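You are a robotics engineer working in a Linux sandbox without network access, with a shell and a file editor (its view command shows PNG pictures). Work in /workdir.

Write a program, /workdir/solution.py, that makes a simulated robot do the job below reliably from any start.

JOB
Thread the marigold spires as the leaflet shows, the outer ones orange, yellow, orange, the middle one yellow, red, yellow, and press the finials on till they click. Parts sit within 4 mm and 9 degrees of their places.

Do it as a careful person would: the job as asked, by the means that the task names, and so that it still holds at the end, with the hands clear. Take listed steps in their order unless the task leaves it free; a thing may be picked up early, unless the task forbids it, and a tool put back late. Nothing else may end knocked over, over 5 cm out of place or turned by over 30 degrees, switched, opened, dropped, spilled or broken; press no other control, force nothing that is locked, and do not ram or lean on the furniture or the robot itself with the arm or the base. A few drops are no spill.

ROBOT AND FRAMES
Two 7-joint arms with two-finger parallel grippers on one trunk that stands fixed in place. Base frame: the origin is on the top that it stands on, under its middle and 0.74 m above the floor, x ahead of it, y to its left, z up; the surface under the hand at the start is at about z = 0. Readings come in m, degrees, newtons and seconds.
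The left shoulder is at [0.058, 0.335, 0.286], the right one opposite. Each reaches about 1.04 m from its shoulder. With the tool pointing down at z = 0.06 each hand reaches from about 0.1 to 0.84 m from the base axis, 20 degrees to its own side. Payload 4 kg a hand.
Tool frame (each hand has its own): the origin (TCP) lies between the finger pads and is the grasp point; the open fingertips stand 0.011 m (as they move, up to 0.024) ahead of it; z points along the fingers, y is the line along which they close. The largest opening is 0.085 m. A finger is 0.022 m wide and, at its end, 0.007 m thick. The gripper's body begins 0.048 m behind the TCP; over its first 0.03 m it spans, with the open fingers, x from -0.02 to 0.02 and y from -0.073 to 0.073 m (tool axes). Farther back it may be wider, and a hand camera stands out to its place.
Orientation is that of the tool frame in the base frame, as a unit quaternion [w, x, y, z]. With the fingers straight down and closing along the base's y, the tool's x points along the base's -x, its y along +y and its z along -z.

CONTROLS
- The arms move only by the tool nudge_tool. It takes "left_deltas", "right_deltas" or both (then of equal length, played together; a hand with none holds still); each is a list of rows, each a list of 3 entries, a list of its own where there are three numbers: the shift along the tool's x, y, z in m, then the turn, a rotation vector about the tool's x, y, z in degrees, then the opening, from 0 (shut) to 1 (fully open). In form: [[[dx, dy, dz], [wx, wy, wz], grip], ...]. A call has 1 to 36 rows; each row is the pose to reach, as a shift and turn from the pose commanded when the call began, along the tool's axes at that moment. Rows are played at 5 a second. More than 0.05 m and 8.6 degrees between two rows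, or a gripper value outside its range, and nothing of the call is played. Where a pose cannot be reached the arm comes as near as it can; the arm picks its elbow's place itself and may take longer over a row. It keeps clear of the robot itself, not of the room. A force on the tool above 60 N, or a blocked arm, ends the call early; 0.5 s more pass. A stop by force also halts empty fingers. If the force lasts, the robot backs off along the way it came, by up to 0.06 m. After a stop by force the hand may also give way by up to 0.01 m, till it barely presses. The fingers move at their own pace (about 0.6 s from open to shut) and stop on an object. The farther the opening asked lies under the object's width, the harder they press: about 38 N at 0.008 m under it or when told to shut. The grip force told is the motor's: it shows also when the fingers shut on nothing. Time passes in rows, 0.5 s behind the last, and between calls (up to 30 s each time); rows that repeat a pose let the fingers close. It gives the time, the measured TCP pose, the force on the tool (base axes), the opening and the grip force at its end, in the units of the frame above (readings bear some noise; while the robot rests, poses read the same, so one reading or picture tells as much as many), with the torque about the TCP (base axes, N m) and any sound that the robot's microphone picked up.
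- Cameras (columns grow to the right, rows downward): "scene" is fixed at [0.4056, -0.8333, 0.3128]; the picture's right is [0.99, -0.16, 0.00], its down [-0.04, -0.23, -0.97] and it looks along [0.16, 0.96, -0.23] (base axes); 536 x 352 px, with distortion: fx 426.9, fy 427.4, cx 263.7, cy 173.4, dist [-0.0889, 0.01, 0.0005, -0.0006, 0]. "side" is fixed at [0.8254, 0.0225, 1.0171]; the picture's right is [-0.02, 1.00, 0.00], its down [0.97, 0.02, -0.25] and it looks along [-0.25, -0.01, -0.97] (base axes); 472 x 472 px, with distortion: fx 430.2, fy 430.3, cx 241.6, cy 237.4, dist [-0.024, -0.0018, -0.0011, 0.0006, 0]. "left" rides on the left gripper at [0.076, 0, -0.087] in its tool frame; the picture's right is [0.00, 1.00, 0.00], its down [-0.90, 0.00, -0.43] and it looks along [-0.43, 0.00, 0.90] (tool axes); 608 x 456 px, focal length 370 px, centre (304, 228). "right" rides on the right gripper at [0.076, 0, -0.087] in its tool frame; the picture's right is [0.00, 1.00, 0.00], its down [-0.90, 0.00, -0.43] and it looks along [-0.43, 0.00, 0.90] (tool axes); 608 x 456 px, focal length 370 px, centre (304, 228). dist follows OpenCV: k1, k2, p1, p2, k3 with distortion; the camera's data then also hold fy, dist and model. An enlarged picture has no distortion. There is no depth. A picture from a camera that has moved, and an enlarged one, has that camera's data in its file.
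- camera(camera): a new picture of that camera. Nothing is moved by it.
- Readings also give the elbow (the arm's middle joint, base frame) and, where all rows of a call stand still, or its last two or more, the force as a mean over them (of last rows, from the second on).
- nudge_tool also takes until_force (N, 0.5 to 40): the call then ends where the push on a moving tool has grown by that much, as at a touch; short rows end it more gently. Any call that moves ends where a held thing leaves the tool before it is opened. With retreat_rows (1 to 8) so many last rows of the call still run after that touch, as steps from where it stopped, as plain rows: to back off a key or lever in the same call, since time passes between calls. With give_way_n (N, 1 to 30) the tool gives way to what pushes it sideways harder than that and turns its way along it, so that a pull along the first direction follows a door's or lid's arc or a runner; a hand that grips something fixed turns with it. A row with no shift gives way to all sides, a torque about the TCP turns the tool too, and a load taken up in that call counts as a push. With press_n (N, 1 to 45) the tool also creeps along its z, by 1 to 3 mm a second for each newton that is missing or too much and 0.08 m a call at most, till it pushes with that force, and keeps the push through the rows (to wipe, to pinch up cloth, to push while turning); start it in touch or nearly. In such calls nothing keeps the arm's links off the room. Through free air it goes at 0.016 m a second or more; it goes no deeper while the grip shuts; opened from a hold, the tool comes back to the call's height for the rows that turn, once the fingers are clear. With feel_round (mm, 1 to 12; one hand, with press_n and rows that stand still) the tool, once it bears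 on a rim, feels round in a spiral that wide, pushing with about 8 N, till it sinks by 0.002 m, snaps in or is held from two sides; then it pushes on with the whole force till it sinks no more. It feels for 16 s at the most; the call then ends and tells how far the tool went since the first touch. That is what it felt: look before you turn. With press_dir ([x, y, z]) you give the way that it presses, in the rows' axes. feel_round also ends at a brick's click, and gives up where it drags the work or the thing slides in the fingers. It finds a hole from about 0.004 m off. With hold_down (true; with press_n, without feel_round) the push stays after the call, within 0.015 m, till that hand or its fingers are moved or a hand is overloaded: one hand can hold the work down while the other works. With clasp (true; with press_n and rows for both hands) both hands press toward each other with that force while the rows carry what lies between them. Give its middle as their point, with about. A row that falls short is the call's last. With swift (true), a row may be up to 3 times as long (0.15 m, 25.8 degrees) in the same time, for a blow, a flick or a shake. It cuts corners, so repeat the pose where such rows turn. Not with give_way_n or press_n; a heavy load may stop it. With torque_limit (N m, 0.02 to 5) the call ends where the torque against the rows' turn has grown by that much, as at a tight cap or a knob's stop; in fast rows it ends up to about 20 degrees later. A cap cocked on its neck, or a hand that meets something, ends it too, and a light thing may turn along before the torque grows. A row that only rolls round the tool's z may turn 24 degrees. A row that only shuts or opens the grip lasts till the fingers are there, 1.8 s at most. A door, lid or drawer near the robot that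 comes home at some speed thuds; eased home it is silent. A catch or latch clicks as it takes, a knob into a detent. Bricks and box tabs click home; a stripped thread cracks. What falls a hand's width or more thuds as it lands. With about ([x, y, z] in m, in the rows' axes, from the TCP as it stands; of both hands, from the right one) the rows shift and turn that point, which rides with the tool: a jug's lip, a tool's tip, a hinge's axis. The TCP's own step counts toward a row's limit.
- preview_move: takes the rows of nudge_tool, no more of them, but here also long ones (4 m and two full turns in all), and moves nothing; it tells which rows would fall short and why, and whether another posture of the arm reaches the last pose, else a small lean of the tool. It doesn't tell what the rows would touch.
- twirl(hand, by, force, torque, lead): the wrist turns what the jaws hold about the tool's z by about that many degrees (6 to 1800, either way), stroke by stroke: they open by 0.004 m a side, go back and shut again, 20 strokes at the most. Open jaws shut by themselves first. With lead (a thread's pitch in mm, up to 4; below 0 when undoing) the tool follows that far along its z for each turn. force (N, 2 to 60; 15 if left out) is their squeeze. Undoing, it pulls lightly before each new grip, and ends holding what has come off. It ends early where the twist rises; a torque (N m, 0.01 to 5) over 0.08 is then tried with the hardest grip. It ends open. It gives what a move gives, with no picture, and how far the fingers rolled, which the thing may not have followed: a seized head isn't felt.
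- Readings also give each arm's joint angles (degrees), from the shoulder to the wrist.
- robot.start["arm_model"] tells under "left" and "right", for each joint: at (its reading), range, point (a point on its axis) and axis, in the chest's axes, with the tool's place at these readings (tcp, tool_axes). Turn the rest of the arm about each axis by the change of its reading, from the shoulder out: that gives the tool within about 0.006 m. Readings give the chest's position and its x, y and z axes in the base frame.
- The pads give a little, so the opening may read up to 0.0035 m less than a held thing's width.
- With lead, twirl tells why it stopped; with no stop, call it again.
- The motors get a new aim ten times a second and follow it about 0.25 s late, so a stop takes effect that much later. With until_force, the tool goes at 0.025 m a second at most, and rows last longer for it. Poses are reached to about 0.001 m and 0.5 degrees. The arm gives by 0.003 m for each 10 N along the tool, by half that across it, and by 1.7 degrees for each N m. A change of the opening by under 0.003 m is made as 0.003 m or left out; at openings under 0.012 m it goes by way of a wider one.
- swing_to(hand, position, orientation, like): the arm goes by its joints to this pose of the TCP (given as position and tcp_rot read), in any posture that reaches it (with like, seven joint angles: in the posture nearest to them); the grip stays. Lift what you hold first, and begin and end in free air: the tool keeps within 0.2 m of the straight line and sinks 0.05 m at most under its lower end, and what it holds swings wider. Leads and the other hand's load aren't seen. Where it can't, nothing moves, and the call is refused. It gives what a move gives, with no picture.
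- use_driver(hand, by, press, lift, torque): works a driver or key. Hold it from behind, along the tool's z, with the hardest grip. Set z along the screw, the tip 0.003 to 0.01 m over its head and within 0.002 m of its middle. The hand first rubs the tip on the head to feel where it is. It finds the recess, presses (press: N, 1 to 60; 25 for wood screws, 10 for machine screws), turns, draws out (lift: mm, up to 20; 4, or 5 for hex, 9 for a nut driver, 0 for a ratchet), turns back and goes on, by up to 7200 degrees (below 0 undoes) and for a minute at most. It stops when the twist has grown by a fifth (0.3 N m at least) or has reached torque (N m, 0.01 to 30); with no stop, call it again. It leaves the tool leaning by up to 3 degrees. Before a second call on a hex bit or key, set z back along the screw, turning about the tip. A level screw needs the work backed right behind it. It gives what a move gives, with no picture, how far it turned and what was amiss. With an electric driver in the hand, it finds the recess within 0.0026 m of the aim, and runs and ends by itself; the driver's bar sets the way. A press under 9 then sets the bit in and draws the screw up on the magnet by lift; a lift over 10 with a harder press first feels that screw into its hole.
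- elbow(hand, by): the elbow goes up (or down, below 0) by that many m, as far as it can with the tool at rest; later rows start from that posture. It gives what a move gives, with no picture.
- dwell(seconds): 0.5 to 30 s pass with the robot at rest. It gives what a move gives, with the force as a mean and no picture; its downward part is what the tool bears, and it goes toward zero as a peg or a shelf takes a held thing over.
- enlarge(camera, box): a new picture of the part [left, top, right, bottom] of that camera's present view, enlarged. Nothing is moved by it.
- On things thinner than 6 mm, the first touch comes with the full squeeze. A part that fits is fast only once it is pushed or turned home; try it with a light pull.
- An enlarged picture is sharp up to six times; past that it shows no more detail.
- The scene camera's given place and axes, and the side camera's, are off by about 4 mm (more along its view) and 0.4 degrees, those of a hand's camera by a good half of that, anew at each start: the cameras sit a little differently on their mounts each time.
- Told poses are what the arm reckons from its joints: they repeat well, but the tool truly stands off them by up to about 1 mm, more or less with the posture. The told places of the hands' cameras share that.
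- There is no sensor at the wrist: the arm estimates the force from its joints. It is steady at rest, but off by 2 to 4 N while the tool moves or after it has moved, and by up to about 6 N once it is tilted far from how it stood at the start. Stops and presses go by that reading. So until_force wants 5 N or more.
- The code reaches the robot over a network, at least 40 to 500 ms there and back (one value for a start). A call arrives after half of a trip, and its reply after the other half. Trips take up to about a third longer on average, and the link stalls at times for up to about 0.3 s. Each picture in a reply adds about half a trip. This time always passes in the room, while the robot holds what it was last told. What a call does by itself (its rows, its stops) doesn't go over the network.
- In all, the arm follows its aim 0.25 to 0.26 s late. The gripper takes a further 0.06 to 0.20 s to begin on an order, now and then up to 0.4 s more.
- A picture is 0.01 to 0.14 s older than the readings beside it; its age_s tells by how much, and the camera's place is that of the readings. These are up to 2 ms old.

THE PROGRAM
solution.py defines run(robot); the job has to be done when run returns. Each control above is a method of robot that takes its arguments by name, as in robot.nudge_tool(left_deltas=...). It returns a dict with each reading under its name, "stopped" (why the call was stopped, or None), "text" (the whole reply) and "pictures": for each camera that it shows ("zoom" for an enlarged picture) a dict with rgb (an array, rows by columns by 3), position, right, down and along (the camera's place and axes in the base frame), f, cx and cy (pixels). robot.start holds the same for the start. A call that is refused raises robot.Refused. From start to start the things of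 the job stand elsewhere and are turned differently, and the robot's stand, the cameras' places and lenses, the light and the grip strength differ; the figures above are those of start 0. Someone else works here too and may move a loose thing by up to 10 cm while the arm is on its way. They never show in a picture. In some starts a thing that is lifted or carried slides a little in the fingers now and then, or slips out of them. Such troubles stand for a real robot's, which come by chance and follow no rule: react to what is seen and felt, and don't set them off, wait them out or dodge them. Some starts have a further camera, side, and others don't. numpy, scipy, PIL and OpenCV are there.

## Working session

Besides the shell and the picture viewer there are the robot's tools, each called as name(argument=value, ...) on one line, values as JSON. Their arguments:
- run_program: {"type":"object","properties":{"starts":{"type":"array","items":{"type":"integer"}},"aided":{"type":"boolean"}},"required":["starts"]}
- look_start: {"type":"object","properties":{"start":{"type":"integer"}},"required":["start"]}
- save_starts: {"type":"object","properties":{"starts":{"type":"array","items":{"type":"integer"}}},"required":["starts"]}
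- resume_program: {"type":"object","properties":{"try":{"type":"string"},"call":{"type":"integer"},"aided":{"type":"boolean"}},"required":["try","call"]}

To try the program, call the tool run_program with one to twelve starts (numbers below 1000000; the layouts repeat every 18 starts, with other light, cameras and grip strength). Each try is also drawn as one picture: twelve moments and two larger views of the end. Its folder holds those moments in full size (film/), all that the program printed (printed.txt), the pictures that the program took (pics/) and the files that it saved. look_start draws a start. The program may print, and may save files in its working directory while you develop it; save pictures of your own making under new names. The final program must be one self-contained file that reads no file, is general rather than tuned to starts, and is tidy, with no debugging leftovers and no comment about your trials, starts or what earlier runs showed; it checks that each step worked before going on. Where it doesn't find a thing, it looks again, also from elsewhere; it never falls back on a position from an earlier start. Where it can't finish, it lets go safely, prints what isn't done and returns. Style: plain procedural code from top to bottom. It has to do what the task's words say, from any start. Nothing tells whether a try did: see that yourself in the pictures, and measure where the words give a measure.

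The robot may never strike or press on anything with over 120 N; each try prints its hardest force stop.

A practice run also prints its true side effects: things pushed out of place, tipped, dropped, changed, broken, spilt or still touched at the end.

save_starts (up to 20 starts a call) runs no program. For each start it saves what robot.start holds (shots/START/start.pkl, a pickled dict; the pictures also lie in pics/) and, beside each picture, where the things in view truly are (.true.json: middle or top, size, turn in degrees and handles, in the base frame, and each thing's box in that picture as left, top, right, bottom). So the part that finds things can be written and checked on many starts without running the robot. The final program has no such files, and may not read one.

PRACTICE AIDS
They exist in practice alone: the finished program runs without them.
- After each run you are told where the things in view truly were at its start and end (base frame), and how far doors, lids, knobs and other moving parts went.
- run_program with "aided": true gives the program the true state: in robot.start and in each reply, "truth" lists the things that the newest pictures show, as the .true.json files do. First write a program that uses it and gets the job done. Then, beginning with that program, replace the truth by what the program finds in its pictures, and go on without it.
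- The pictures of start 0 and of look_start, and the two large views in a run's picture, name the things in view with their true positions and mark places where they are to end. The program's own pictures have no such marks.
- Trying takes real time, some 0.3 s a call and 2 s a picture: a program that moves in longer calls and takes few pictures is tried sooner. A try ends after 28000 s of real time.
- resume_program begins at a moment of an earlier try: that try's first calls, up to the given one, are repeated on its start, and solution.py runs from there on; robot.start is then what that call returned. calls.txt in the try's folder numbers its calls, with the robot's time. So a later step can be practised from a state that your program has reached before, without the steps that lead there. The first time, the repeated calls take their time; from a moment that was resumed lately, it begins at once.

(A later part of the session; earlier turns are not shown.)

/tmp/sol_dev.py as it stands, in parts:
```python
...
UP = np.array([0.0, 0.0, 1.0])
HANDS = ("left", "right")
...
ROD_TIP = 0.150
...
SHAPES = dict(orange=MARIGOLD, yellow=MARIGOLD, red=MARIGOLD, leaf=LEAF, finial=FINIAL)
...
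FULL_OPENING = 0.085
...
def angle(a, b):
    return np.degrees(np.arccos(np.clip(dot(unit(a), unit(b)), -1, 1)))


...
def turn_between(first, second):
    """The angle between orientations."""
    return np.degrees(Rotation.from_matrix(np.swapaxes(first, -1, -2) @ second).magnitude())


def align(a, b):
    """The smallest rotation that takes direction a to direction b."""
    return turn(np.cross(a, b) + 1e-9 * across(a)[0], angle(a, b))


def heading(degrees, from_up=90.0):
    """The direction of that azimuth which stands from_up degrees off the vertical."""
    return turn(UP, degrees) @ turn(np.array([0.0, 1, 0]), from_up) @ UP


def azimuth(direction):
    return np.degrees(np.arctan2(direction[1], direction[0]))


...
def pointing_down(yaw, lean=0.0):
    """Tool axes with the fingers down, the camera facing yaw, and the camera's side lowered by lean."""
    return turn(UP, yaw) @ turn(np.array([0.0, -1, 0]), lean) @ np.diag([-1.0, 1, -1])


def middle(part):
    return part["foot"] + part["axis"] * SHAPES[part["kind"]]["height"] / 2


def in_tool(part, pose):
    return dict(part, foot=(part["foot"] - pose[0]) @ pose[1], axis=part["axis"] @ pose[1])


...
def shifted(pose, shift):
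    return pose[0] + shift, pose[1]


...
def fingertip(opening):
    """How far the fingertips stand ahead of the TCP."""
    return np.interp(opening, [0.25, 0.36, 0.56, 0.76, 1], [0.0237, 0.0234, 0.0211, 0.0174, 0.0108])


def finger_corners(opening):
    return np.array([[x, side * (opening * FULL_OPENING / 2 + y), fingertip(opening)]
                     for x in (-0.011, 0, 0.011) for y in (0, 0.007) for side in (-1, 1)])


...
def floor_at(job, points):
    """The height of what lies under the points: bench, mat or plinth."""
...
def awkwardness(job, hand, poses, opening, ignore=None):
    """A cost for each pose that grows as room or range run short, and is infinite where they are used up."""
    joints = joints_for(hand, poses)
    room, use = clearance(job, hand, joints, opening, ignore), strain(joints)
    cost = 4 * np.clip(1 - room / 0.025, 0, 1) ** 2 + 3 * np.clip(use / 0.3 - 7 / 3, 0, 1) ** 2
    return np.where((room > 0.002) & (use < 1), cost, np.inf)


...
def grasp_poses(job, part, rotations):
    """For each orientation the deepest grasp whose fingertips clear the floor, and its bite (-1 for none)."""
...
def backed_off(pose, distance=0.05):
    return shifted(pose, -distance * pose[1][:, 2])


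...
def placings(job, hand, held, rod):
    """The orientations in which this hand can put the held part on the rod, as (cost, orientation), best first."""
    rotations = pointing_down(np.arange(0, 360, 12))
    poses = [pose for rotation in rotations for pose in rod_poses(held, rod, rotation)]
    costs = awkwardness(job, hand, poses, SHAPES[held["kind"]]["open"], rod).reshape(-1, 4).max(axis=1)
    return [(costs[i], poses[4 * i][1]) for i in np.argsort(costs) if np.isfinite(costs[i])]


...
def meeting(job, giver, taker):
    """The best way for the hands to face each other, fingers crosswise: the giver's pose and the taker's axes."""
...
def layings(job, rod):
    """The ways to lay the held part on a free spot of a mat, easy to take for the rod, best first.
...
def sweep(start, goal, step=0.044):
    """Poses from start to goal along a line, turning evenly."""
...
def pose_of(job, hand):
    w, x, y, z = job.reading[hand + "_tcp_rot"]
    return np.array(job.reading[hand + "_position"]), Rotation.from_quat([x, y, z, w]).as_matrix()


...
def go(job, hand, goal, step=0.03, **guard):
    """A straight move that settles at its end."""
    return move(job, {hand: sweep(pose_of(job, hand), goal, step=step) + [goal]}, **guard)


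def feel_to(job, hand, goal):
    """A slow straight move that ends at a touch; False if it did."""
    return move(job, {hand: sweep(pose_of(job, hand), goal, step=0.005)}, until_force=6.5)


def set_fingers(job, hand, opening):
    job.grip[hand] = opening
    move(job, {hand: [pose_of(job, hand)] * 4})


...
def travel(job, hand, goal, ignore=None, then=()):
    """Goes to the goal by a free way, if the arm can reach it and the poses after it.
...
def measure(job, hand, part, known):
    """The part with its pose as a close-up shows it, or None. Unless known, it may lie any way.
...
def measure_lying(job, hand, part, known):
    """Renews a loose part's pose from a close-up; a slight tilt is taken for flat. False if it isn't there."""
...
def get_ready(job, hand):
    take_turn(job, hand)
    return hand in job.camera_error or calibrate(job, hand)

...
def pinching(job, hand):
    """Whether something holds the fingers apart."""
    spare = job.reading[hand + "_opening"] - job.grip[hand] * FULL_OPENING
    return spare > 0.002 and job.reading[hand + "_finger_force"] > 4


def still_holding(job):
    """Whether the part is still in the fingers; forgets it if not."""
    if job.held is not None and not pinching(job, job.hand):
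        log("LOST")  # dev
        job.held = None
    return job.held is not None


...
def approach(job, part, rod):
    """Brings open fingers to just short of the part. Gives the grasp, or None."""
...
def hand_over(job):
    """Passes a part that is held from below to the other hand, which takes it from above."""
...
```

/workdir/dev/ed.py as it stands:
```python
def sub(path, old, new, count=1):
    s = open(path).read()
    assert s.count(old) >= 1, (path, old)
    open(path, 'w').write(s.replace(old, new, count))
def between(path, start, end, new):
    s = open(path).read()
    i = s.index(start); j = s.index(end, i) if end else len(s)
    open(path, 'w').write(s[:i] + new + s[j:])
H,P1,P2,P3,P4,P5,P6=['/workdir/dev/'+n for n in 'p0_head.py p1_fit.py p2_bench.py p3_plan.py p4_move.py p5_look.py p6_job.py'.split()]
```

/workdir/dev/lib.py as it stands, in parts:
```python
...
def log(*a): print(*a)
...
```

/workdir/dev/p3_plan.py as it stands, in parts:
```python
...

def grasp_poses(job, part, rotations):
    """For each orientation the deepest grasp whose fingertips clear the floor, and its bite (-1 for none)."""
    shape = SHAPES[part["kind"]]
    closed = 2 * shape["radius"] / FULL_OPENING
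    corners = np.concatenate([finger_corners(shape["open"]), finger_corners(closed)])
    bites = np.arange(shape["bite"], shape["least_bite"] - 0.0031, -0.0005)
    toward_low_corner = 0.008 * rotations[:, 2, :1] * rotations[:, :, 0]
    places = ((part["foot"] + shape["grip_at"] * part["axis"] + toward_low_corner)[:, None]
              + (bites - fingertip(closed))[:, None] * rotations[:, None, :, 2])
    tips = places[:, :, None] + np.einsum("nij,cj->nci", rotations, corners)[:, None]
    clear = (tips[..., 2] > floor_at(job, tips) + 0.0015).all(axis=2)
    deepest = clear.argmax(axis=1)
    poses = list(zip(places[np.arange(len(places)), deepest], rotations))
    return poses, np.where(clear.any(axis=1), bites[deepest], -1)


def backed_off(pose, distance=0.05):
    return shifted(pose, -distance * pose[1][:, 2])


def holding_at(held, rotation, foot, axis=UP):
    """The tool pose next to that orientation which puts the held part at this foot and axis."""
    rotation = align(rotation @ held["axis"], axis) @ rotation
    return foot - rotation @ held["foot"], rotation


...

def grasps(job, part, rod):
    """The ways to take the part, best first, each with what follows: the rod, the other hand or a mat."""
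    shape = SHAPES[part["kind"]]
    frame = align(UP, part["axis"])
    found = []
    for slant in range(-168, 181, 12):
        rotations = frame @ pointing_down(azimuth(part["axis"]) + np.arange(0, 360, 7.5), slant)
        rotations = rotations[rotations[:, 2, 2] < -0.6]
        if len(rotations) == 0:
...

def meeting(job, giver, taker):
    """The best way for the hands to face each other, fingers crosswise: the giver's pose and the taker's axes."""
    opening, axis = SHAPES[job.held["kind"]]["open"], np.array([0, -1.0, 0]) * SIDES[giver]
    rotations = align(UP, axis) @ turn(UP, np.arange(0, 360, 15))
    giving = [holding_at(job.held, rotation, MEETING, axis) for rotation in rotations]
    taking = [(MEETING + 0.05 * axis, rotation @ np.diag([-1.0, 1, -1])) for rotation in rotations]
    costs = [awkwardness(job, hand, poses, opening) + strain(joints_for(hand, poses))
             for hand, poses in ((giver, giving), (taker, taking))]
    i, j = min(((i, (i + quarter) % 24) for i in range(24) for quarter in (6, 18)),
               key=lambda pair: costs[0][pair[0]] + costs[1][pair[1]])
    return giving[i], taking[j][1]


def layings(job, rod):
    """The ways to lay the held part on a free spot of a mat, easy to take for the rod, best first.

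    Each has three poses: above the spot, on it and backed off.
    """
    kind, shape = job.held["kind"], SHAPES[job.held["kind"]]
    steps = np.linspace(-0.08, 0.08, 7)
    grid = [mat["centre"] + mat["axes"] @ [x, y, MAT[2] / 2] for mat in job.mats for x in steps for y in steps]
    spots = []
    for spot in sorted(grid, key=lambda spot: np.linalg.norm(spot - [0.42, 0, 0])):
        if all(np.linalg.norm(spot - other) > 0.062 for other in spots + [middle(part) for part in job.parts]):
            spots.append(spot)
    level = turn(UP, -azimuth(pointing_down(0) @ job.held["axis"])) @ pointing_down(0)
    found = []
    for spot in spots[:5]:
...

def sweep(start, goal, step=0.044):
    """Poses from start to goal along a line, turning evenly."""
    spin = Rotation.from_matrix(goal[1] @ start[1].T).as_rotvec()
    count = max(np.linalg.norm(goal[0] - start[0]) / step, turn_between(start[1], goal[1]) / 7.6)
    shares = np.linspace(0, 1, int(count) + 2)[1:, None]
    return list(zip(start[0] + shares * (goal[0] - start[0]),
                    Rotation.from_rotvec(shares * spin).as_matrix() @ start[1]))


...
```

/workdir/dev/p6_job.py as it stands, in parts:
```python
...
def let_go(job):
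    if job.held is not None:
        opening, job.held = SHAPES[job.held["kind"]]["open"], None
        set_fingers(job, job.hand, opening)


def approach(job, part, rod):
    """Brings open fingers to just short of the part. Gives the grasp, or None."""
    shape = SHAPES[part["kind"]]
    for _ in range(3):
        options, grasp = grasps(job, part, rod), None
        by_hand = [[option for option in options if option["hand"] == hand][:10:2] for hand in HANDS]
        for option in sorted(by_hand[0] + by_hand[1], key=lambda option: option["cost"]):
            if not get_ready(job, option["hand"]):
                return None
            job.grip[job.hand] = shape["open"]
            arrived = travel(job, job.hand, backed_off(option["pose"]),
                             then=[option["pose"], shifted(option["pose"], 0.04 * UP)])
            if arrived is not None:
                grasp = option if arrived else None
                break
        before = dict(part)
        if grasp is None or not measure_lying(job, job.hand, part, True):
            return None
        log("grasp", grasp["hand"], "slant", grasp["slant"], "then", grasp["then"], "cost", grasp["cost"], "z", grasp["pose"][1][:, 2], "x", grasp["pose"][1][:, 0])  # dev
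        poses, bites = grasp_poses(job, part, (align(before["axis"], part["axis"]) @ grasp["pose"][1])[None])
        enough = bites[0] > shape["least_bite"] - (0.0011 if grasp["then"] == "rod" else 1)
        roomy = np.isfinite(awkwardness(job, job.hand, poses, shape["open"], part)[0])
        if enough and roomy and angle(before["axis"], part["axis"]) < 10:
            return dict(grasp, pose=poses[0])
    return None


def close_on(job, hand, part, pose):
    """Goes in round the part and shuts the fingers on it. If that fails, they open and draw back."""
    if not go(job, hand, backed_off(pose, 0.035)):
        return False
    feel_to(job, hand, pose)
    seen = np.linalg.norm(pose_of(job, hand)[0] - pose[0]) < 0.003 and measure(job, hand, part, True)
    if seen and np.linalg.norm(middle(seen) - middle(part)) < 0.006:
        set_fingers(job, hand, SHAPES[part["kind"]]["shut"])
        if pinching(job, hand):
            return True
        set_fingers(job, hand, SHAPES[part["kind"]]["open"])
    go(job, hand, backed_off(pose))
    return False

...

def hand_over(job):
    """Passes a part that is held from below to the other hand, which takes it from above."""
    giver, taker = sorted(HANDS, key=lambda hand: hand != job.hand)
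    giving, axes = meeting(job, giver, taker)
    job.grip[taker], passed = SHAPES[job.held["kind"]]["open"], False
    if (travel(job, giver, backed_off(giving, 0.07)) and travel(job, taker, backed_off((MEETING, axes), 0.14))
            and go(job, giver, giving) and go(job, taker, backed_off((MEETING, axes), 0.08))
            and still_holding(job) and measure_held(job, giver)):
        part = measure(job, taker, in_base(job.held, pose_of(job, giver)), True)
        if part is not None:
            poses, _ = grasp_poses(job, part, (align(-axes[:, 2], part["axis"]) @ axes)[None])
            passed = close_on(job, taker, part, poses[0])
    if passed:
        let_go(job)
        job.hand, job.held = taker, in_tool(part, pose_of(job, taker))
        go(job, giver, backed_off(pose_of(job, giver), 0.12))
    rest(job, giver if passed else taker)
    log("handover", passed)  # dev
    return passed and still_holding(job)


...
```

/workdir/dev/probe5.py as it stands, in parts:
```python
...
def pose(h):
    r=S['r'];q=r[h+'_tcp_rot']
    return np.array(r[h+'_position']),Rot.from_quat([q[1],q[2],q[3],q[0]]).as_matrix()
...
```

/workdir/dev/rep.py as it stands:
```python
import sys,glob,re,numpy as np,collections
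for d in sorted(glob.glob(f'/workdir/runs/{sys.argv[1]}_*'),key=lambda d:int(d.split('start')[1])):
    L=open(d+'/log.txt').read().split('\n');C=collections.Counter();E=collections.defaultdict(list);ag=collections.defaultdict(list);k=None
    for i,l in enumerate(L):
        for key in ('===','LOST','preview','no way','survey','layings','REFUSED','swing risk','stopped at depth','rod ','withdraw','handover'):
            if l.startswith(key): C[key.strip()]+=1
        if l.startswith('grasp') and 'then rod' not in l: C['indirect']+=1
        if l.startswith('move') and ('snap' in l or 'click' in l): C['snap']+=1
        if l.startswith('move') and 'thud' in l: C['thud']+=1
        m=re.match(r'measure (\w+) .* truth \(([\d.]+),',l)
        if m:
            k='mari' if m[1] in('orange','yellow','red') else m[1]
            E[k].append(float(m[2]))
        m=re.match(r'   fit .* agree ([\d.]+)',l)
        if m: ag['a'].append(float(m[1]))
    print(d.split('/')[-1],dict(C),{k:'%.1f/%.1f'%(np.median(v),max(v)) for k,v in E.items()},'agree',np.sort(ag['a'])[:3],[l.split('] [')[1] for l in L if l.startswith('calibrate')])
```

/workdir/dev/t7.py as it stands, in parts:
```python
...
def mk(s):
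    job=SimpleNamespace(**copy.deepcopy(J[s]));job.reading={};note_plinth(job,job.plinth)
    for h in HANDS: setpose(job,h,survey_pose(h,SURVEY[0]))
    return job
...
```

```bash
cd /workdir; python3 dev/rep.py 029; n=$(grep -n "===" runs/029_start49/log.txt | sed -n 15p | cut -d: -f1); sed -n "$n,\$p" runs/029_start49/log.txt | grep -v "^move\|^swing" | cut -c1-200 | head -40
```

```text
029_start41 {'survey': 2, '===': 16, 'rod': 15, 'snap': 3} {} agree [0.68 0.72 0.73] ['4.2889, -0.6726, 4.814] miss 0.1449', '1.4546, 1.0182, 3.2257] miss 0.2987']
029_start42 {'survey': 4, '===': 19, 'no way': 4, 'LOST': 1, 'rod': 15, 'indirect': 1, 'handover': 1, 'layings': 1, 'REFUSED': 1, 'snap': 3, 'withdraw': 1} {} agree [0.65 0.67 0.67] ['1.0108, -1.0458, 0.7662] miss 0.2546', '-0.6712, 1.0334, -1.1209] miss 0.4732']
029_start43 {'survey': 1, '===': 15, 'rod': 16, 'snap': 3, 'no way': 3, 'REFUSED': 2, 'withdraw': 1} {} agree [0.64 0.66 0.66] ['-1.947, -1.4855, 2.1526] miss 0.1921', '-1.1922, -1.4828, -2.1265] miss 0.1911']
029_start44 {'survey': 2, '===': 16, 'rod': 15, 'snap': 3, 'REFUSED': 2} {} agree [0.   0.7  0.72] ['-0.8135, -2.4726, -0.553] miss 0.1955', '-1.2049, -1.1809, 4.8286] miss 0.4625']
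029_start45 {'survey': 3, '===': 18, 'rod': 15, 'no way': 3, 'snap': 3, 'indirect': 2, 'layings': 2, 'LOST': 1, 'withdraw': 1, 'REFUSED': 1} {} agree [0.29 0.66 0.68] ['0.9491, -1.3831, 2.1881] miss 0.2612', '0.4898, -1.0681, 0.9446] miss 0.0834']
029_start46 {'survey': 3, '===': 17, 'rod': 15, 'snap': 3, 'LOST': 1} {} agree [0.65 0.66 0.68] ['-2.7191, -0.3578, -0.4588] miss 0.1037', '-1.9122, 1.5836, 2.3825] miss 0.1835']
029_start47 {'survey': 1, '===': 15, 'rod': 15, 'snap': 3} {} agree [0.71 0.71 0.72] ['0.8376, -1.9036, -0.5826] miss 0.3218', '-1.9826, -0.0218, -0.3185] miss 0.1675']
029_start48 {'survey': 2, '===': 17, 'rod': 15, 'snap': 3, 'indirect': 1, 'layings': 1} {} agree [0.01 0.61 0.67] ['-0.2074, -0.4457, 4.0446] miss 0.3717', '1.2001, 0.0497, -2.1534] miss 0.291']
029_start49 {'survey': 13, '===': 26, 'rod': 14, 'snap': 2, 'indirect': 1, 'no way': 1} {} agree [0.22 0.23 0.23] ['0.6924, -0.9081, 0.5814] miss 0.327', '3.0973, -0.8198, -0.9121] miss 0.2438']
029_start50 {'survey': 1, '===': 17, 'rod': 15, 'indirect': 2, 'layings': 2, 'no way': 1, 'stopped at depth': 3, 'snap': 3} {} agree [0.8  0.81 0.84] ['-1.389, 0.5492, 1.0638] miss 0.3797', '0.0735, -1.5758, -1.965] miss 0.2611']
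===  finial rod [0.5239, 0.1831, 0.15] from [0.5, -0.055, 0.008]
   fit [0.5167, -0.0636, 0.008] [-0.9329, 0.3542, 0.0644] petals 0.00 agree 0.76 painted 0.92
measure finial [0.4972, -0.0562, 0.0093] tilt 86.3 az 159 truth 
plinth 0.84 [0.5337, 0.0978, 0.0] 96
leaflet 1.80/1.03 [0.3445, 0.136, 0.0] 42
mat 1.10 [0.3364, -0.1153, 0.0] 42
mat 1.02 [0.7551, 0.2767, 0.0] 46
survey [('finial', [0.5, -0.055], 0.7), ('finial', [0.562, 0.045], -0.99), ('finial', [0.52, 0.127], -0.99)]
===  finial rod [0.5248, 0.1823, 0.15] from [0.5, -0.055, 0.008]
   fit [0.5167, -0.0633, 0.0088] [-0.9346, 0.3512, 0.0567] petals 0.00 agree 0.89 painted 1.00
measure finial [0.4971, -0.0559, 0.01] tilt 86.8 az 159 truth 
plinth 0.94 [0.5337, 0.0978, 0.0] 96
leaflet 2.22/0.92 [0.3445, 0.136, 0.0] 42
mat 1.26 [0.3364, -0.1153, 0.0] 42
mat 1.17 [0.7542, 0.2784, 0.0] 44
survey [('finial', [0.5, -0.058], 0.66), ('finial', [0.545, 0.055], -0.71)]
===  finial rod [0.5248, 0.1823, 0.15] from [0.545, 0.055, 0.008]
   fit [0.5651, 0.0523, 0.0139] [-0.0016, -0.1443, 0.9895] petals 0.00 agree 0.25 painted 0.62
plinth 1.02 [0.5346, 0.0964, 0.0] 94
leaflet 1.91/1.09 [0.3454, 0.1346, 0.0] 42
mat 1.25 [0.3364, -0.1153, 0.0] 42
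mat 1.09 [0.7551, 0.2767, 0.0] 46
survey [('finial', [0.5, -0.058], 0.69), ('finial', [0.555, 0.047], -0.7)]
===  finial rod [0.5287, 0.1812, 0.15] from [0.5, -0.0575, 0.008]
   fit [0.5167, -0.0629, 0.0088] [-0.9344, 0.3514, 0.0587] petals 0.00 agree 0.91 painted 1.00
measure finial [0.4971, -0.0555, 0.01] tilt 86.6 az 159 truth 
plinth 0.81 [0.5337, 0.0978, 0.0] 96
leaflet 1.83/1.00 [0.3445, 0.136, 0.0] 42
mat 1.10 [0.3364, -0.1153, 0.0] 42
mat 1.00 [0.7551, 0.2767, 0.0] 46
survey [('finial', [0.5, -0.055], 0.71), ('finial', [0.562, 0.047], -0.98)]
===  finial rod [0.5248, 0.1823, 0.15] from [0.5625, 0.0475, 0.008]
   fit [0.5707, 0.0271, 0.0089] [-0.0248, 0.0427, 0.9988] petals 0.00 agree 0.26 painted 0.84
plinth 0.92 [0.5319, 0.0987, 0.0] 94
leaflet 2.26/0.97 [0.3428, 0.137, 0.0] 42
mat 1.24 [0.3364, -0.1153, 0.0] 42
mat 1.15 [0.7542, 0.2784, 0.0] 44
survey [('finial', [0.502, -0.058], 0.66), ('finial', [0.545, 0.055], -0.75)]
===  finial rod [0.526, 0.1835, 0.15] from [0.5025, -0.0575, 0.008]
   fit [0.5168, -0.063, 0.0088] [-0.9345, 0.3511, 0.0581] petals 0.00 agree 0.91 painted 1.00
```

View /workdir/runs/029_start49/film.png

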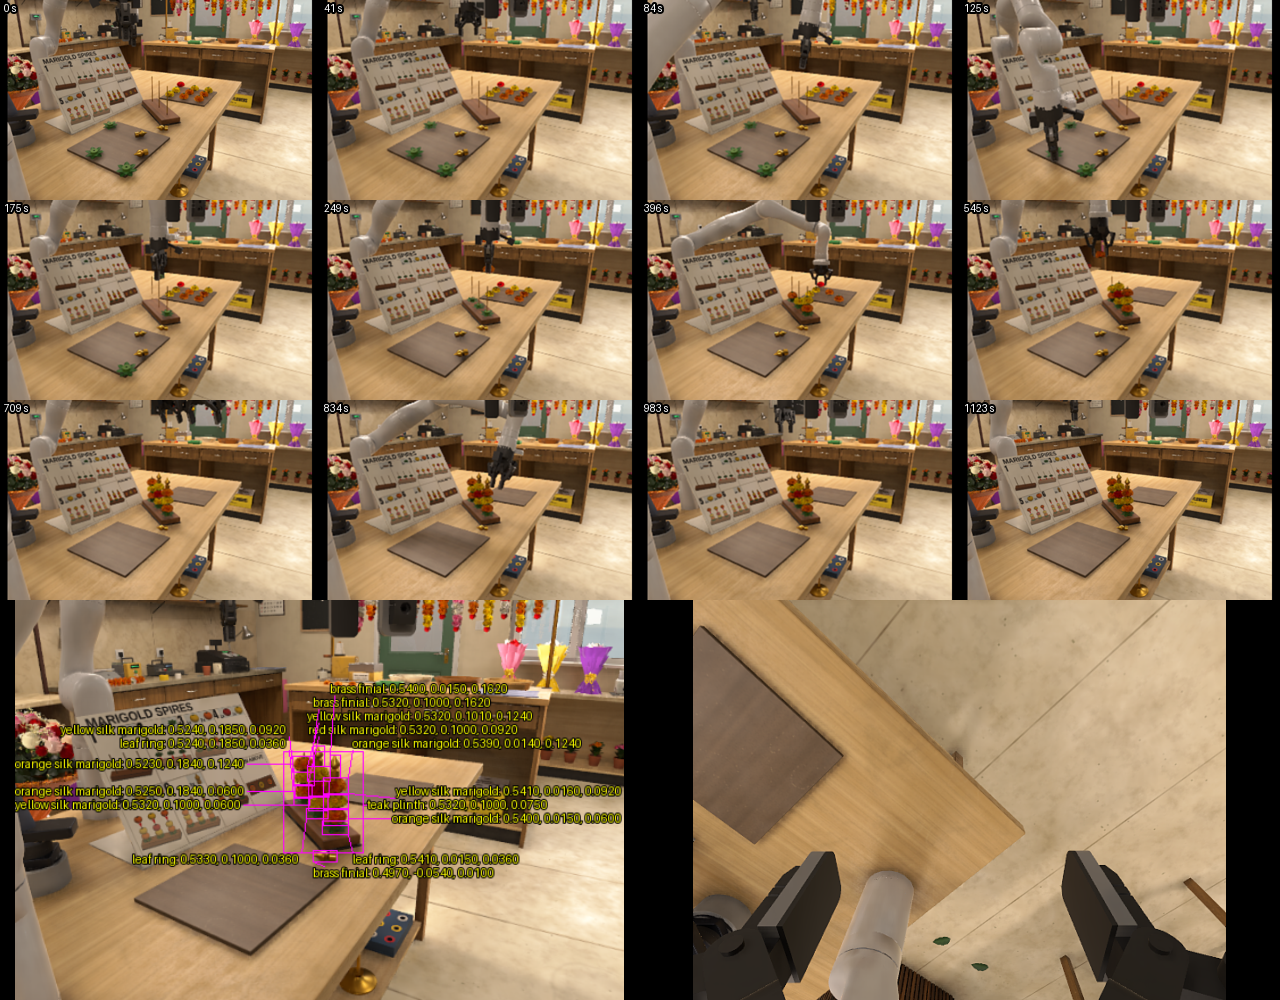

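```bash
cd /workdir; mkdir -p dev/old6; cp dev/p[0-9]_*.py dev/old6/; cat dev/ed.py; cat dev/t8.py; cat dev/x_drop.py; cat dev/p2_bench.py | sed -n 85,149p
```

```text
def sub(path, old, new, count=1):
    s = open(path).read()
    assert s.count(old) >= 1, (path, old)
    open(path, 'w').write(s.replace(old, new, count))
def between(path, start, end, new):
    s = open(path).read()
    i = s.index(start); j = s.index(end, i) if end else len(s)
    open(path, 'w').write(s[:i] + new + s[j:])
H,P1,P2,P3,P4,P5,P6=['/workdir/dev/'+n for n in 'p0_head.py p1_fit.py p2_bench.py p3_plan.py p4_move.py p5_look.py p6_job.py'.split()]
# dry run of the planning on all layouts with a mock robot
from t7 import *
import sys,collections
C=collections.Counter();rng=np.random.default_rng(int(sys.argv[1]))
def mlog(*a):
    if a[0] in('no way','layings','swing risk'): C[a[0]]+=1
    if a[0]=='calibrate': C['cal%d'%a[2]]+=1
    if a[0]=='grasp': C['%s%d'%(a[5],a[3])]+=1
    if a[0] in('handover','withdraw straight up'): C[str(a)]+=1
lib.log=mlog
def move(job,ways,**g):
    for h,p in ways.items():
        if p:
            C['rows']+=len(p)
            if g.get('until_force')==15: C['guard_m']+=round(float(np.linalg.norm(np.diff([pose_of(job,h)[0]]+[q[0] for q in p],axis=0),axis=1).sum()),2)
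            setpose(job,h,p[-1])
    return True
lib.move=move
def swing(job,h,q):
    C['swing']+=1+int(np.abs(q-joints_of(job,h))[:6].max()/60);a=arm_at(h,q[None]);setpose(job,h,(a[0][0],a[1][0]));return True
lib.swing=swing
def sight_rod(job,h,rod):
    p,R=pose_of(job,h);A=R@np.array([[0,1,0],[-.9,0,-.43],[-.43,0,.9]]).T;e=p+R@[.076,0,-.087]
    pic=dict(position=e,axes=A);d=unit(rod['tip']-e);l=unit(np.cross(d,UP));return [(pic,l),(pic,np.cross(d,l))]
lib.sight_rod=sight_rod
def measure(job,h,part,known):
    if part['kind']=='finial' and not known and not part.get('measured'):
        ax=job.laid if part.get('score')==2 else heading(rng.uniform(0,360),87);return dict(part,measured=True,axis=ax,foot=part['foot']+.011*UP-ax*.021)
    if not known and not part.get('measured') and part.get('score')!=2 and len(sys.argv[1])>2 and rng.random()<.3:
        t=180 if part['kind']=='leaf' else rng.choice([43,90,113,135,180]);ax=heading(rng.uniform(0,360),t);hh=SHAPES[part['kind']]['height']/2
        return dict(part,measured=True,axis=ax,foot=part['foot']+(hh if t==180 else .0215 if t in(90,113) else .0195)*UP-ax*hh)
    return dict(part,measured=True)
lib.measure=measure;lib.pinching=lambda job,h:True;lib.sits_on=lambda *a:True
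lib.press=lambda job,f:setattr(job,'heard','snap')
olg=lib.let_go
def let_go(job):
    job.laid=in_base(job.held,pose_of(job,job.hand))['axis'];olg(job)
lib.let_go=let_go
def survey(job): C['survey']+=1;rest(job,job.hand)
lib.survey=survey
for s in map(int,sys.argv[2:]) if sys.argv[2:] else range(18):
    C.clear();job=mk(s);job.robot=SimpleNamespace(preview_move=lambda **k:dict(text='every row is in reach'));job.camera_error={};job.lenses={h:dict(position=np.array([.076,0,-.087])) for h in HANDS};job.troubles=[];job.heard='';t=time.time()
    try:
        for h in HANDS: get_ready(job,h)
        for layer in LAYERS:
            for kind,rod in zip(layer,job.rods): thread(job,kind,rod)
    except Stuck as e: print('STUCK',e)
    print(s,'%.0fs'%(time.time()-t),len(job.troubles),{k:round(v,2) for k,v in sorted(C.items())},flush=True)


def test(job):
    import json
    rng = np.random.default_rng(int(job.parts[0]["foot"][0] * 1e4))
    todo = [p for p in job.parts if p["kind"] == "leaf"] + [p for p in job.parts if p["kind"] in ("orange", "red", "yellow")]
    for part in todo:
        grasp = inspect(job, part) and approach(job, part, job.rods[1])
        if not (grasp and grip(job, part, grasp["pose"])):
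            continue
        here = pose_of(job, job.hand)
        lean, z = rng.choice([0, -15, -30, -60]), rng.uniform(0.12, 0.24)
        yaw = azimuth(here[1][:, 0])
        place = here[0] * [1, 1, 0] + z * UP
        ok = travel(job, job.hand, (place, pointing_down(yaw + 180, lean)))
        let_go(job)
        job.robot.dwell(seconds=3)
        pic = job.robot.camera(camera="scene")
        log("DROP", part["kind"], place, "lean", lean, ok, [(t["name"][:6], np.round(t["centre"], 3).tolist(), t["tilt"]) for t in pic["truth"] if abs(t["tilt"]) > 25 and "finial" not in t["name"]])
    survey(job)
    truth = job.robot.camera(camera="scene")["truth"]
    json.dump(truth, open("truth.json", "w"), default=lambda a: a.tolist())
    for t in truth:
        if t["tilt"] > 25 and "finial" not in t["name"] and t["centre"][2] > -0.01:
            part = dict(kind="leaf" if "leaf" in t["name"] else t["name"].split()[0], foot=np.array(t["centre"]) * [1, 1, 0] + MAT[2] * UP, axis=UP)
            log("LOOK", t["name"], t["centre"], t["tilt"])
            inspect(job, part)
    rest(job, job.hand)
            for x_in, y_in, x_out, y_out, z in edge:
                inner, outer = (sample(maps[z], (feet + axes @ [x, y, 0] - corner)[..., :2] / CELL)
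                                for x, y in ((x_in, y_in), (x_out, y_out)))
                both = inner[..., 1] * outer[..., 1] > 0.99
                total, seen = total + both * (inner[..., 0] - outer[..., 0]), seen + both
            contrasts.append((total + 0.2 * (len(edge) - seen)) / len(edge))
        score = np.min(contrasts, axis=0) + contrasts[0] + np.mean(contrasts[1:], axis=0)
        best = np.unravel_index(score.argmax(), score.shape)
        found.append((score[best], feet[best], yaw))
    score, foot, yaw = max(found, key=lambda leaflet: leaflet[0])
    log('leaflet %.2f/%.2f'%(score,max(f[0] for f in found if abs((f[2]-yaw+180)%360-180)>20)),foot,yaw)  # dev
    if score < 1.3:
        return None
    axes = turn(UP, yaw) @ turn(np.array([-1.0, 0, 0]), LEAFLET_LEAN)
    size = np.array([LEAFLET[0], 0.2, LEAFLET[1]])
    return box(foot + axes @ (size * [0, 0.5, 0.5]), axes, size)


def disc(radius):
    steps = np.arange(-16, 17) * CELL
    return (np.hypot(*np.meshgrid(steps, steps)) <= radius).astype(np.uint8)


def patches_of(masks, pixels, kind):
    """Where on the map one picture shows a kind's colour; a green hub within a marigold counts too."""
    own, green = (sample(masks[paint].astype(np.float32), pixels)
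                  for paint in ("brass" if kind == "finial" else kind, "green"))
    hubs = green * cv2.morphologyEx(own, cv2.MORPH_CLOSE, disc(0.015)) * (SHAPES[kind] is MARIGOLD)
    return cv2.morphologyEx(np.maximum(own, hubs), cv2.MORPH_CLOSE, disc(0.005))


def spot_parts(pics, leaflet, rods):
    """Loose parts: patches of a part's colour and size that the pictures show at the same place."""
    cells, normal, views = map_cells(0.02), leaflet["axes"][:, 1], []
    for pic in pics:
        rays = cells - pic["position"]
        share = ((leaflet["centre"] - pic["position"]) @ normal - leaflet["half"][1]) / (rays @ normal + 1e-9)
        hits = (pic["position"] + share[..., None] * rays - leaflet["centre"]) @ leaflet["axes"]
        hidden = (np.abs(hits) < leaflet["half"] + 0.01).all(axis=2) & (share > 0) & (share < 1.05)
        clear, pixels = CLEAR_OF_FINGERS.astype(np.float32), project(pic, cells)
        for rod in rods:
            for z in np.arange(PLINTH[2] + 0.008, stack_top(rod), 0.016):
                point = rod["tip"] * [1, 1, 0] + z * UP
                centre = np.clip(project(pic, point), -2000, 2000).astype(int).tolist()
                cv2.circle(clear, centre, int(0.028 / max(pixel_size(pic, point), 0.0002)), 0, -1)
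        views.append((paints(pic), pixels, sample(clear, pixels) * ~hidden))
    sightings = np.maximum(sum(seen for _, _, seen in views), 2)
    spots = []
    for kind in ("orange", "yellow", "red", "leaf", "finial"):
        patches = sum(patches_of(masks, pixels, kind) * seen for masks, pixels, seen in views) / sightings
        core, ring = disc(max(0.8 * SHAPES[kind]["radius"], 0.0125)), disc(0.04) - disc(0.031)
        score = cv2.GaussianBlur(cv2.filter2D(patches, -1, core / core.sum() - ring / ring.sum()), (0, 0), 1.5)
        peaks = (score > 0.5) & (score == cv2.dilate(score, disc(0.03)))
        for cell, value in zip(cells[peaks], score[peaks]):
            spots.append(dict(kind=kind, foot=cell * [1, 1, 0] + MAT[2] * UP, axis=UP, score=value))
    # Brass and yellow silk pass for each other; silk that fills a marigold's width comes first.
    parts = []
    for spot in sorted(spots, key=lambda spot: -spot["score"] if spot["kind"] != "finial" else -0.63):
        from_rods = min(np.linalg.norm((spot["foot"] - rod["tip"])[:2]) for rod in rods)
        if from_rods > 0.032 and all(np.linalg.norm(spot["foot"] - part["foot"]) > 0.026 for part in parts):
            # The plinth's shade can pass for brass, so a spot there is tried last.
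            parts.append(dict(spot, score=spot["score"] - 1.5 * (from_rods < 0.055)))
    return parts
```

```bash
cd /workdir/dev; cat t7.py | head -40; python3 - <<'EOF'
from ed import *
between(P3,'def grasp_poses(','def backed_off(','''def grasp_poses(job, part, grip, rotations):
    """For each orientation the deepest grasp whose fingertips clear the floor, and its bite (-1 for none)."""
    closed = 2 * grip["radius"] / FULL_OPENING
    corners = np.concatenate([finger_corners(grip["open"]), finger_corners(closed)])
    bites = np.arange(grip["bite"], grip["least_bite"] - 0.0031, -0.0005)
    sideways = (0.008 * rotations[:, 2, :1] + grip.get("aside", 0)) * rotations[:, :, 0]
    places = ((part["foot"] + grip["grip_at"] * part["axis"] + sideways)[:, None]
              + (bites - fingertip(closed))[:, None] * rotations[:, None, :, 2])
    tips = places[:, :, None] + np.einsum("nij,cj->nci", rotations, corners)[:, None]
    clear = (tips[..., 2] > floor_at(job, tips) + 0.0015).all(axis=2)
    deepest = clear.argmax(axis=1)
    poses = list(zip(places[np.arange(len(places)), deepest], rotations))
    return poses, np.where(clear.any(axis=1), bites[deepest], -1)


''')
between(P3,'def grasps(','def meeting(','''def roomy_grasps(job, hand, part, grip, rotations):
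    """The grasps in these orientations for which this hand has room, each with its cost."""
    poses, bites = grasp_poses(job, part, grip, rotations)
    stages = [stage for pose in poses for stage in (pose, backed_off(pose), lifted(job, part, pose))]
    costs = awkwardness(job, hand, stages, grip["open"], part).reshape(-1, 3).max(axis=1)
    costs += 400 * (grip["bite"] - bites) + 8 * np.abs(rotations[:, 2, 1]) + 2 * (hand != job.hand)
    costs += turn_between(pose_of(job, hand)[1], rotations) / 150
    for failed in part.get("failed", []):
        costs += 20 * (turn_between(failed, rotations) < 20)
    return [dict(cost=costs[i], hand=hand, grip=grip, pose=poses[i], bite=bites[i], then="mat")
            for i in np.flatnonzero(np.isfinite(costs) & (bites > -1))]


def grasps(job, part, rod):
    """The ways to take the part across its axis, each with what follows: the rod, the other hand or a mat."""
    shape, found = SHAPES[part["kind"]], []
    for slant, hand in itertools.product(range(-168, 181, 12), HANDS):
        rotations = align(UP, part["axis"]) @ pointing_down(azimuth(part["axis"]) + np.arange(0, 360, 7.5), slant)
        rotations = rotations[rotations[:, 2, 2] < -0.6]
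        options = roomy_grasps(job, hand, part, shape, rotations) if len(rotations) else []
        onward = options and slant in shape["slants"] and placings(job, hand, in_tool(part, options[0]["pose"]), rod)
        for grasp in options:
            if onward and grasp["bite"] > shape["least_bite"] - 0.0001:
                then, extra = "rod", onward[0][0] + shape["slants"].index(slant)
            elif abs(slant) > 150 and part["kind"] != "finial":
                then, extra = "hand", 12 + (180 - abs(slant)) / 8
            else:
                off_rest = abs(abs(slant) - next(iter(shape["rests"])))
                then, extra = "mat", 17 + off_rest / 8 + 2 * (slant > 96) + grasp["pose"][1][2, 2]
            found.append(dict(grasp, cost=grasp["cost"] + extra, then=then))
            found[-1]["slant"] = slant  # dev
    return found


def rough_grasps(job, part):
    """Last resorts for a part that lies tight against something: wide jaws close on it from any side."""
    shape, found = SHAPES[part["kind"]], []
    for lean, aside, hand in itertools.product(range(-45, 46, 15), (-0.007, 0, 0.007), HANDS):
        grip = dict(shape, open=max(shape["open"], 0.66), shut=0.1, aside=aside)
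        for grasp in roomy_grasps(job, hand, part, grip, pointing_down(np.arange(0, 360, 10), lean)):
            askew = abs(np.sin(2 * np.radians(angle(grasp["pose"][1][:, 1], part["axis"]))))
            found.append(dict(grasp, cost=grasp["cost"] + 40 + 6 * askew + 200 * abs(aside)))
            found[-1]["slant"] = 1000 + lean  # dev
    return found


''')
sub(P3,'''def holding_at(''','''def lifted(job, part, pose):
    """The pose straight above in which the part is clear of the bench and of any rod beside or in it."""
    at_rod = any(np.linalg.norm((part["foot"] - rod["tip"])[:2]) < 0.03 for rod in job.rods)
    return shifted(pose, (ROD_TIP + 0.015 - part["foot"][2] if at_rod else 0.04) * UP)


def holding_at(''')
sub(P3,'''    kind, shape = job.held["kind"], SHAPES[job.held["kind"]]
''','''    kind, grip = job.held["kind"], job.held["grip"]
''')
s=open(P3).read()
i=s.index('def layings(');j=s.index('def sweep(')
s=s[:i]+s[i:j].replace('shape[','grip[')+s[j:]
open(P3,'w').write(s)
sub(P6,'''SHAPES[job.held["kind"]]["open"], None
''','''job.held["grip"]["open"], None
''')
between(P6,'def approach(','def hand_over(','''def approach(job, part, rod):
    """Brings open fingers to just short of the part. Gives the grasp, or None."""
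    for _ in range(3):
        options, grasp = grasps(job, part, rod) + rough_grasps(job, part), None
        by_hand = [cheapest(option for option in options if option["hand"] == hand)[:10:2] for hand in HANDS]
        for option in cheapest(by_hand[0] + by_hand[1]):
            if not get_ready(job, option["hand"]):
                return None
            job.grip[job.hand] = option["grip"]["open"]
            arrived = travel(job, job.hand, backed_off(option["pose"]),
                             then=[option["pose"], lifted(job, part, option["pose"])])
            if arrived is not None:
                grasp = option if arrived else None
                break
        before = dict(part)
        if grasp is None or not measure_lying(job, job.hand, part, True):
            return None
        log("grasp", grasp["hand"], "slant", grasp["slant"], "then", grasp["then"], "cost", grasp["cost"], "z", grasp["pose"][1][:, 2], "x", grasp["pose"][1][:, 0])  # dev
        grip = part["grip"] = grasp["grip"]
        poses, bites = grasp_poses(job, part, grip, (align(before["axis"], part["axis"]) @ grasp["pose"][1])[None])
        enough = bites[0] > grip["least_bite"] - (0.0011 if grasp["then"] == "rod" else 1)
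        roomy = np.isfinite(awkwardness(job, job.hand, poses, grip["open"], part)[0])
        if enough and roomy and angle(before["axis"], part["axis"]) < 10:
            return dict(grasp, pose=poses[0])
    return None


def close_on(job, hand, part, pose):
    """Goes in round the part and shuts the fingers on it. If that fails, they open and draw back."""
    if not go(job, hand, backed_off(pose, 0.035)):
        return False
    feel_to(job, hand, pose)
    seen = np.linalg.norm(pose_of(job, hand)[0] - pose[0]) < 0.003 and measure(job, hand, part, True)
    if seen and np.linalg.norm(middle(seen) - middle(part)) < 0.006:
        set_fingers(job, hand, part["grip"]["shut"])
        if pinching(job, hand):
            return True
        set_fingers(job, hand, part["grip"]["open"])
    go(job, hand, backed_off(pose))
    return False


def pick_up(job, part, pose):
    """Grips the part in this pose and lifts it."""
    hand = job.hand
    if not close_on(job, hand, part, pose):
        return False
    job.held = dict(in_tool(part, pose_of(job, hand)), taken_in=pose)
    job.parts = [other for other in job.parts if other is not part]
    go(job, hand, lifted(job, part, pose_of(job, hand)), until_force=15)
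    if still_holding(job):
        return True
    set_fingers(job, hand, part["grip"]["open"])
    go(job, hand, backed_off(pose_of(job, hand)))
    return False


''')
sub(P6,'job.grip[taker], passed = SHAPES[job.held["kind"]]["open"], False','job.grip[taker], passed = job.held["grip"]["open"], False')
sub(P6,'grasp_poses(job, part, (align(-axes','grasp_poses(job, part, part["grip"], (align(-axes')
sub(P3,'''def roomy_grasps(''','''def cheapest(options):
    return sorted(options, key=lambda option: option["cost"])


def roomy_grasps(''')
EOF
cat lib.py
```

```text
from lib import *
import lib,pickle,time,copy
J=pickle.load(open('/workdir/dev/jobs.pkl','rb'))
def mk(s):
    job=SimpleNamespace(**copy.deepcopy(J[s]));job.reading={};note_plinth(job,job.plinth)
    for h in HANDS: setpose(job,h,survey_pose(h,SURVEY[0]))
    return job
def setpose(job,h,p):
    x,y,z,w=Rotation.from_matrix(p[1]).as_quat();job.reading[h+'_position']=p[0];job.reading[h+'_tcp_rot']=[w,x,y,z];job.reading[h+'_joint angles']=joints_for(h,[p])[0];job.reading['stopped']=None
if __name__=='__main__':
    job=mk(1);note_plinth(job,box(np.array([.4802,-.1212,.014]),turn(UP,66),PLINTH));job.hand='right'
    job.parts=[p for p in job.parts if p['kind']=='finial' and np.linalg.norm(p['foot'][:2]-[.6075,-.345])>.02]
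    for r in job.rods: r['parts']=['leaf','orange','yellow','orange']
    part=dict(kind='finial',foot=np.array([0.592, -0.3481, 0.0219]),axis=unit(np.array([0.8707, 0.1255, -0.4755])),measured=True);job.parts.append(part)
    t=time.time();G=grasps(job,part,job.rods[0]);print(time.time()-t)
    for g in G[:12]: print(round(g['cost'],2),g['hand'],g['slant'],g['direct'],g['pose'][1][:,2])
    for slant in (60,72,84,96,108,120,132):
        R=align(UP,part['axis'])@pointing_down(azimuth(part['axis'])+np.arange(0,360,7.5),slant);R=R[(R[:,2,2]<-.6)&(abs(R[:,2,1])<.2)]
        if not len(R): continue
        poses,b=grasp_poses(job,part,R);print(slant,b,[ (clearance(job,'right',[p,backed_off(p)],.42,part).round(3),arm_posture('right',[p,backed_off(p),shifted(p,.04*UP)])[0].round(2)) for p in poses])
    g=G[0];job.held=in_tool(part,g['pose']);job.parts.pop();t=time.time();Ls=layings(job,job.rods[0]);print(len(Ls),time.time()-t)
import glob,sys
sys.path.insert(0,'/workdir/dev')
for _f in sorted(glob.glob('/workdir/dev/p[0-9]_*.py')): exec(compile(open(_f).read(),_f,'exec'))
from data import load,views,zooms,truth,SS
from mont import mont
np.set_printoptions(precision=4,suppress=True,linewidth=150)
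def log(*a): print(*a)
def prep(p,g=(1,1,1)):
    p['image']=(p['rgb']*np.array(g)).astype(np.float32);return p
def L(run,n):
    return prep(load(glob.glob(f'/workdir/runs/{run}_*/pics/{n:03d}_*.png')[0]))
def draw(pic,shape,f,im=None):
    im=pic['rgb'].copy() if im is None else im
    if f is not None:
        for u in edge_pixels(pic,shape['outline'],f['foot'],f['axis'])[1]: cv2.circle(im,tuple(np.round(u*16).astype(int)),16,(0,255,255),-1,cv2.LINE_AA,4)
    return im
```

```bash
cd /workdir/dev; python3 - <<'EOF'
from ed import *
sub(P6,'go(job, hand, lifted(job, part, pose_of(job, hand)), until_force=15)','go(job, hand, lifted(job, part, pose_of(job, hand)))')
EOF
cat > t30.py <<'EOF'
# which parts beside the plinth can be taken
from t7 import *
import sys
from multiprocessing import Pool
def one(a):
    kind,tilt,along,gap,yaw,side=a
    job=mk(13);job.hand='left';job.parts=[]
    for r,ps in zip(job.rods,(5,5,4)): r['parts']=['leaf','orange','yellow','orange','finial'][:ps]
    A=job.plinth['axes'];sh=SHAPES[kind]
    ax=A@heading(yaw,tilt)
    n=A[:,1]*side if along is not None else -A[:,0]
    c=abs(ax@n);ext=(c*sh['height']/2+np.sqrt(1-c*c)*sh['radius']*(.85 if kind=='finial' else 1)) if kind=='finial' else np.hypot(c*.016,np.sqrt(1-c*c)*sh['radius'])
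    mid=job.plinth['centre']*[1,1,0]+(A[:,0]*along+n*(.0425+gap+ext) if along is not None else n*(.125+gap+ext)+A[:,1]*.025*side)+UP*(.0103 if kind=='finial' else .0215 if tilt else sh['height']/2)
    part=dict(kind=kind,foot=mid-ax*sh['height']/2,axis=ax,measured=True);job.parts.append(part)
    g=grasps(job,part,job.rods[2]);r=rough_grasps(job,part)
    return ('R' if any(x['then']=='rod' for x in g) else 'm' if g else 'x' if r else '.')
if __name__=='__main__':
  job=mk(13);print(job.plinth['centre'],job.leaflet['centre'])
  with Pool(8) as P:
    for kind,tilt in (('finial',87),('orange',90),('orange',0),('leaf',0)):
        for along,side in ((-.085,1),(-.04,1),(-.085,-1),(0,-1),(None,1)):
            yaws=range(0,360,20) if tilt else [0]
            print(kind,tilt,along,side,[ ''.join(P.map(one,[(kind,tilt,along,gap,yaw,side) for yaw in yaws])) for gap in (0,.006,.012,.02)],flush=True)
EOF
nproc; time python3 t30.py
```

```text
2
[0.534  0.0953 0.014 ] [0.2346 0.2499 0.0786]
finial 87 -0.085 1 ['.xxmRRmxx.xxxmmxxx', 'xxxRRRRmxxxxmmmmxx', 'xxRRRRRRmxxmRmmRmx', 'mRRRRRRRRmmmRmmRRm']
finial 87 -0.04 1 ['.xxmRRmxx.xxxmmxxx', 'xxmRRRRmxxxxmmmmxx', 'xxRRRRRRmxxmmmmmRx', 'mRRRRRRRRmRmRRRRRR']
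finial 87 -0.085 -1 ['.xxxmmxxx.xxmmmmxx', 'xxxmmmmxxxxxmmmmxx', 'xxmRmmRmxxmRmmmmRm', 'mmRRmmRRmmRRmmmRRR']
finial 87 0 -1 ['.xxxmmxxx.xxmmmmxx', 'xxxmmmmxxxxxmmmRxx', 'xxmRmmRmxxxRmmmRRm', 'mmRRmmRRmmRRmmmRRR']
finial 87 None 1 ['mxxxxxxxRRRxxxxxxx', 'mRxxxxxRRRRRxxxxxm', 'mRmmxxRRRRRRRxxmmm', 'RRRmRRRRRRRRRmmRRm']
orange 90 -0.085 1 ['mmmmmmmmmmmmmmmmmm', 'mmmmmmmmmmmmmmmmmm', 'mmmmmmmmmmmmmmmmmm', 'mmmmmmmmmmmmmmmmmm']
orange 90 -0.04 1 ['mmmmmmmmmmmmmmmmmm', 'mmmmmmmmmmmmmmmmmm', 'mmmmmmmmmmmmmmmmmm', 'mmmmmmmmmmmmmmmmmm']
orange 90 -0.085 -1 ['xmmmmmmmmxmmmmmmmm', 'xmmmmmmmxxmmmmmmmx', 'mmmmmmmmmmmmmmmmmm', 'mmmmmmmmmmmmmmmmmm']
orange 90 0 -1 ['mmmmmmxxxmmmmmmxxx', 'mmmmmmmmxmmmmmmmmx', 'mmmmmmmmmmmmmmmmmm', 'mmmmmmmmmmmmmmmmmm']
orange 90 None 1 ['.mmmmmmmm.mmmmmmmm', '.mmmmmmmm.mmmmmmmm', '.mmmmmmmm.mmmmmmmm', '.mmmmmmmm.mmmmmmmm']
orange 0 -0.085 1 ['R', 'R', 'R', 'R']
orange 0 -0.04 1 ['R', 'R', 'R', 'R']
orange 0 -0.085 -1 ['x', 'R', 'R', 'R']
orange 0 0 -1 ['R', 'R', 'R', 'R']
orange 0 None 1 ['R', 'R', 'R', 'R']
leaf 0 -0.085 1 ['R', 'R', 'R', 'R']
leaf 0 -0.04 1 ['R', 'R', 'R', 'R']
leaf 0 -0.085 -1 ['R', 'R', 'R', 'R']
leaf 0 0 -1 ['R', 'R', 'R', 'R']
leaf 0 None 1 ['R', 'R', 'R', 'R']/workdir/dev/t30.py:12: RuntimeWarning: invalid value encountered in sqrt
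  c=abs(ax@n);ext=(c*sh['height']/2+np.sqrt(1-c*c)*sh['radius']*(.85 if kind=='finial' else 1)) if kind=='finial' else np.hypot(c*.016,np.sqrt(1-c*c)*sh['radius'])
/workdir/dev/t30.py:12: RuntimeWarning: invalid value encountered in sqrt
  c=abs(ax@n);ext=(c*sh['height']/2+np.sqrt(1-c*c)*sh['radius']*(.85 if kind=='finial' else 1)) if kind=='finial' else np.hypot(c*.016,np.sqrt(1-c*c)*sh['radius'])
/workdir/dev/t30.py:12: RuntimeWarning: invalid value encountered in sqrt
  c=abs(ax@n);ext=(c*sh['height']/2+np.sqrt(1-c*c)*sh['radius']*(.85 if kind=='finial' else 1)) if kind=='finial' else np.hypot(c*.016,np.sqrt(1-c*c)*sh['radius'])
/workdir/dev/t30.py:12: RuntimeWarning: invalid value encountered in sqrt
  c=abs(ax@n);ext=(c*sh['height']/2+np.sqrt(1-c*c)*sh['radius']*(.85 if kind=='finial' else 1)) if kind=='finial' else np.hypot(c*.016,np.sqrt(1-c*c)*sh['radius'])
/workdir/dev/t30.py:12: RuntimeWarning: invalid value encountered in sqrt
  c=abs(ax@n);ext=(c*sh['height']/2+np.sqrt(1-c*c)*sh['radius']*(.85 if kind=='finial' else 1)) if kind=='finial' else np.hypot(c*.016,np.sqrt(1-c*c)*sh['radius'])
/workdir/dev/t30.py:12: RuntimeWarning: invalid value encountered in sqrt
  c=abs(ax@n);ext=(c*sh['height']/2+np.sqrt(1-c*c)*sh['radius']*(.85 if kind=='finial' else 1)) if kind=='finial' else np.hypot(c*.016,np.sqrt(1-c*c)*sh['radius'])

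real	2m42.113s
user	4m34.871s
sys	0m25.492s
```

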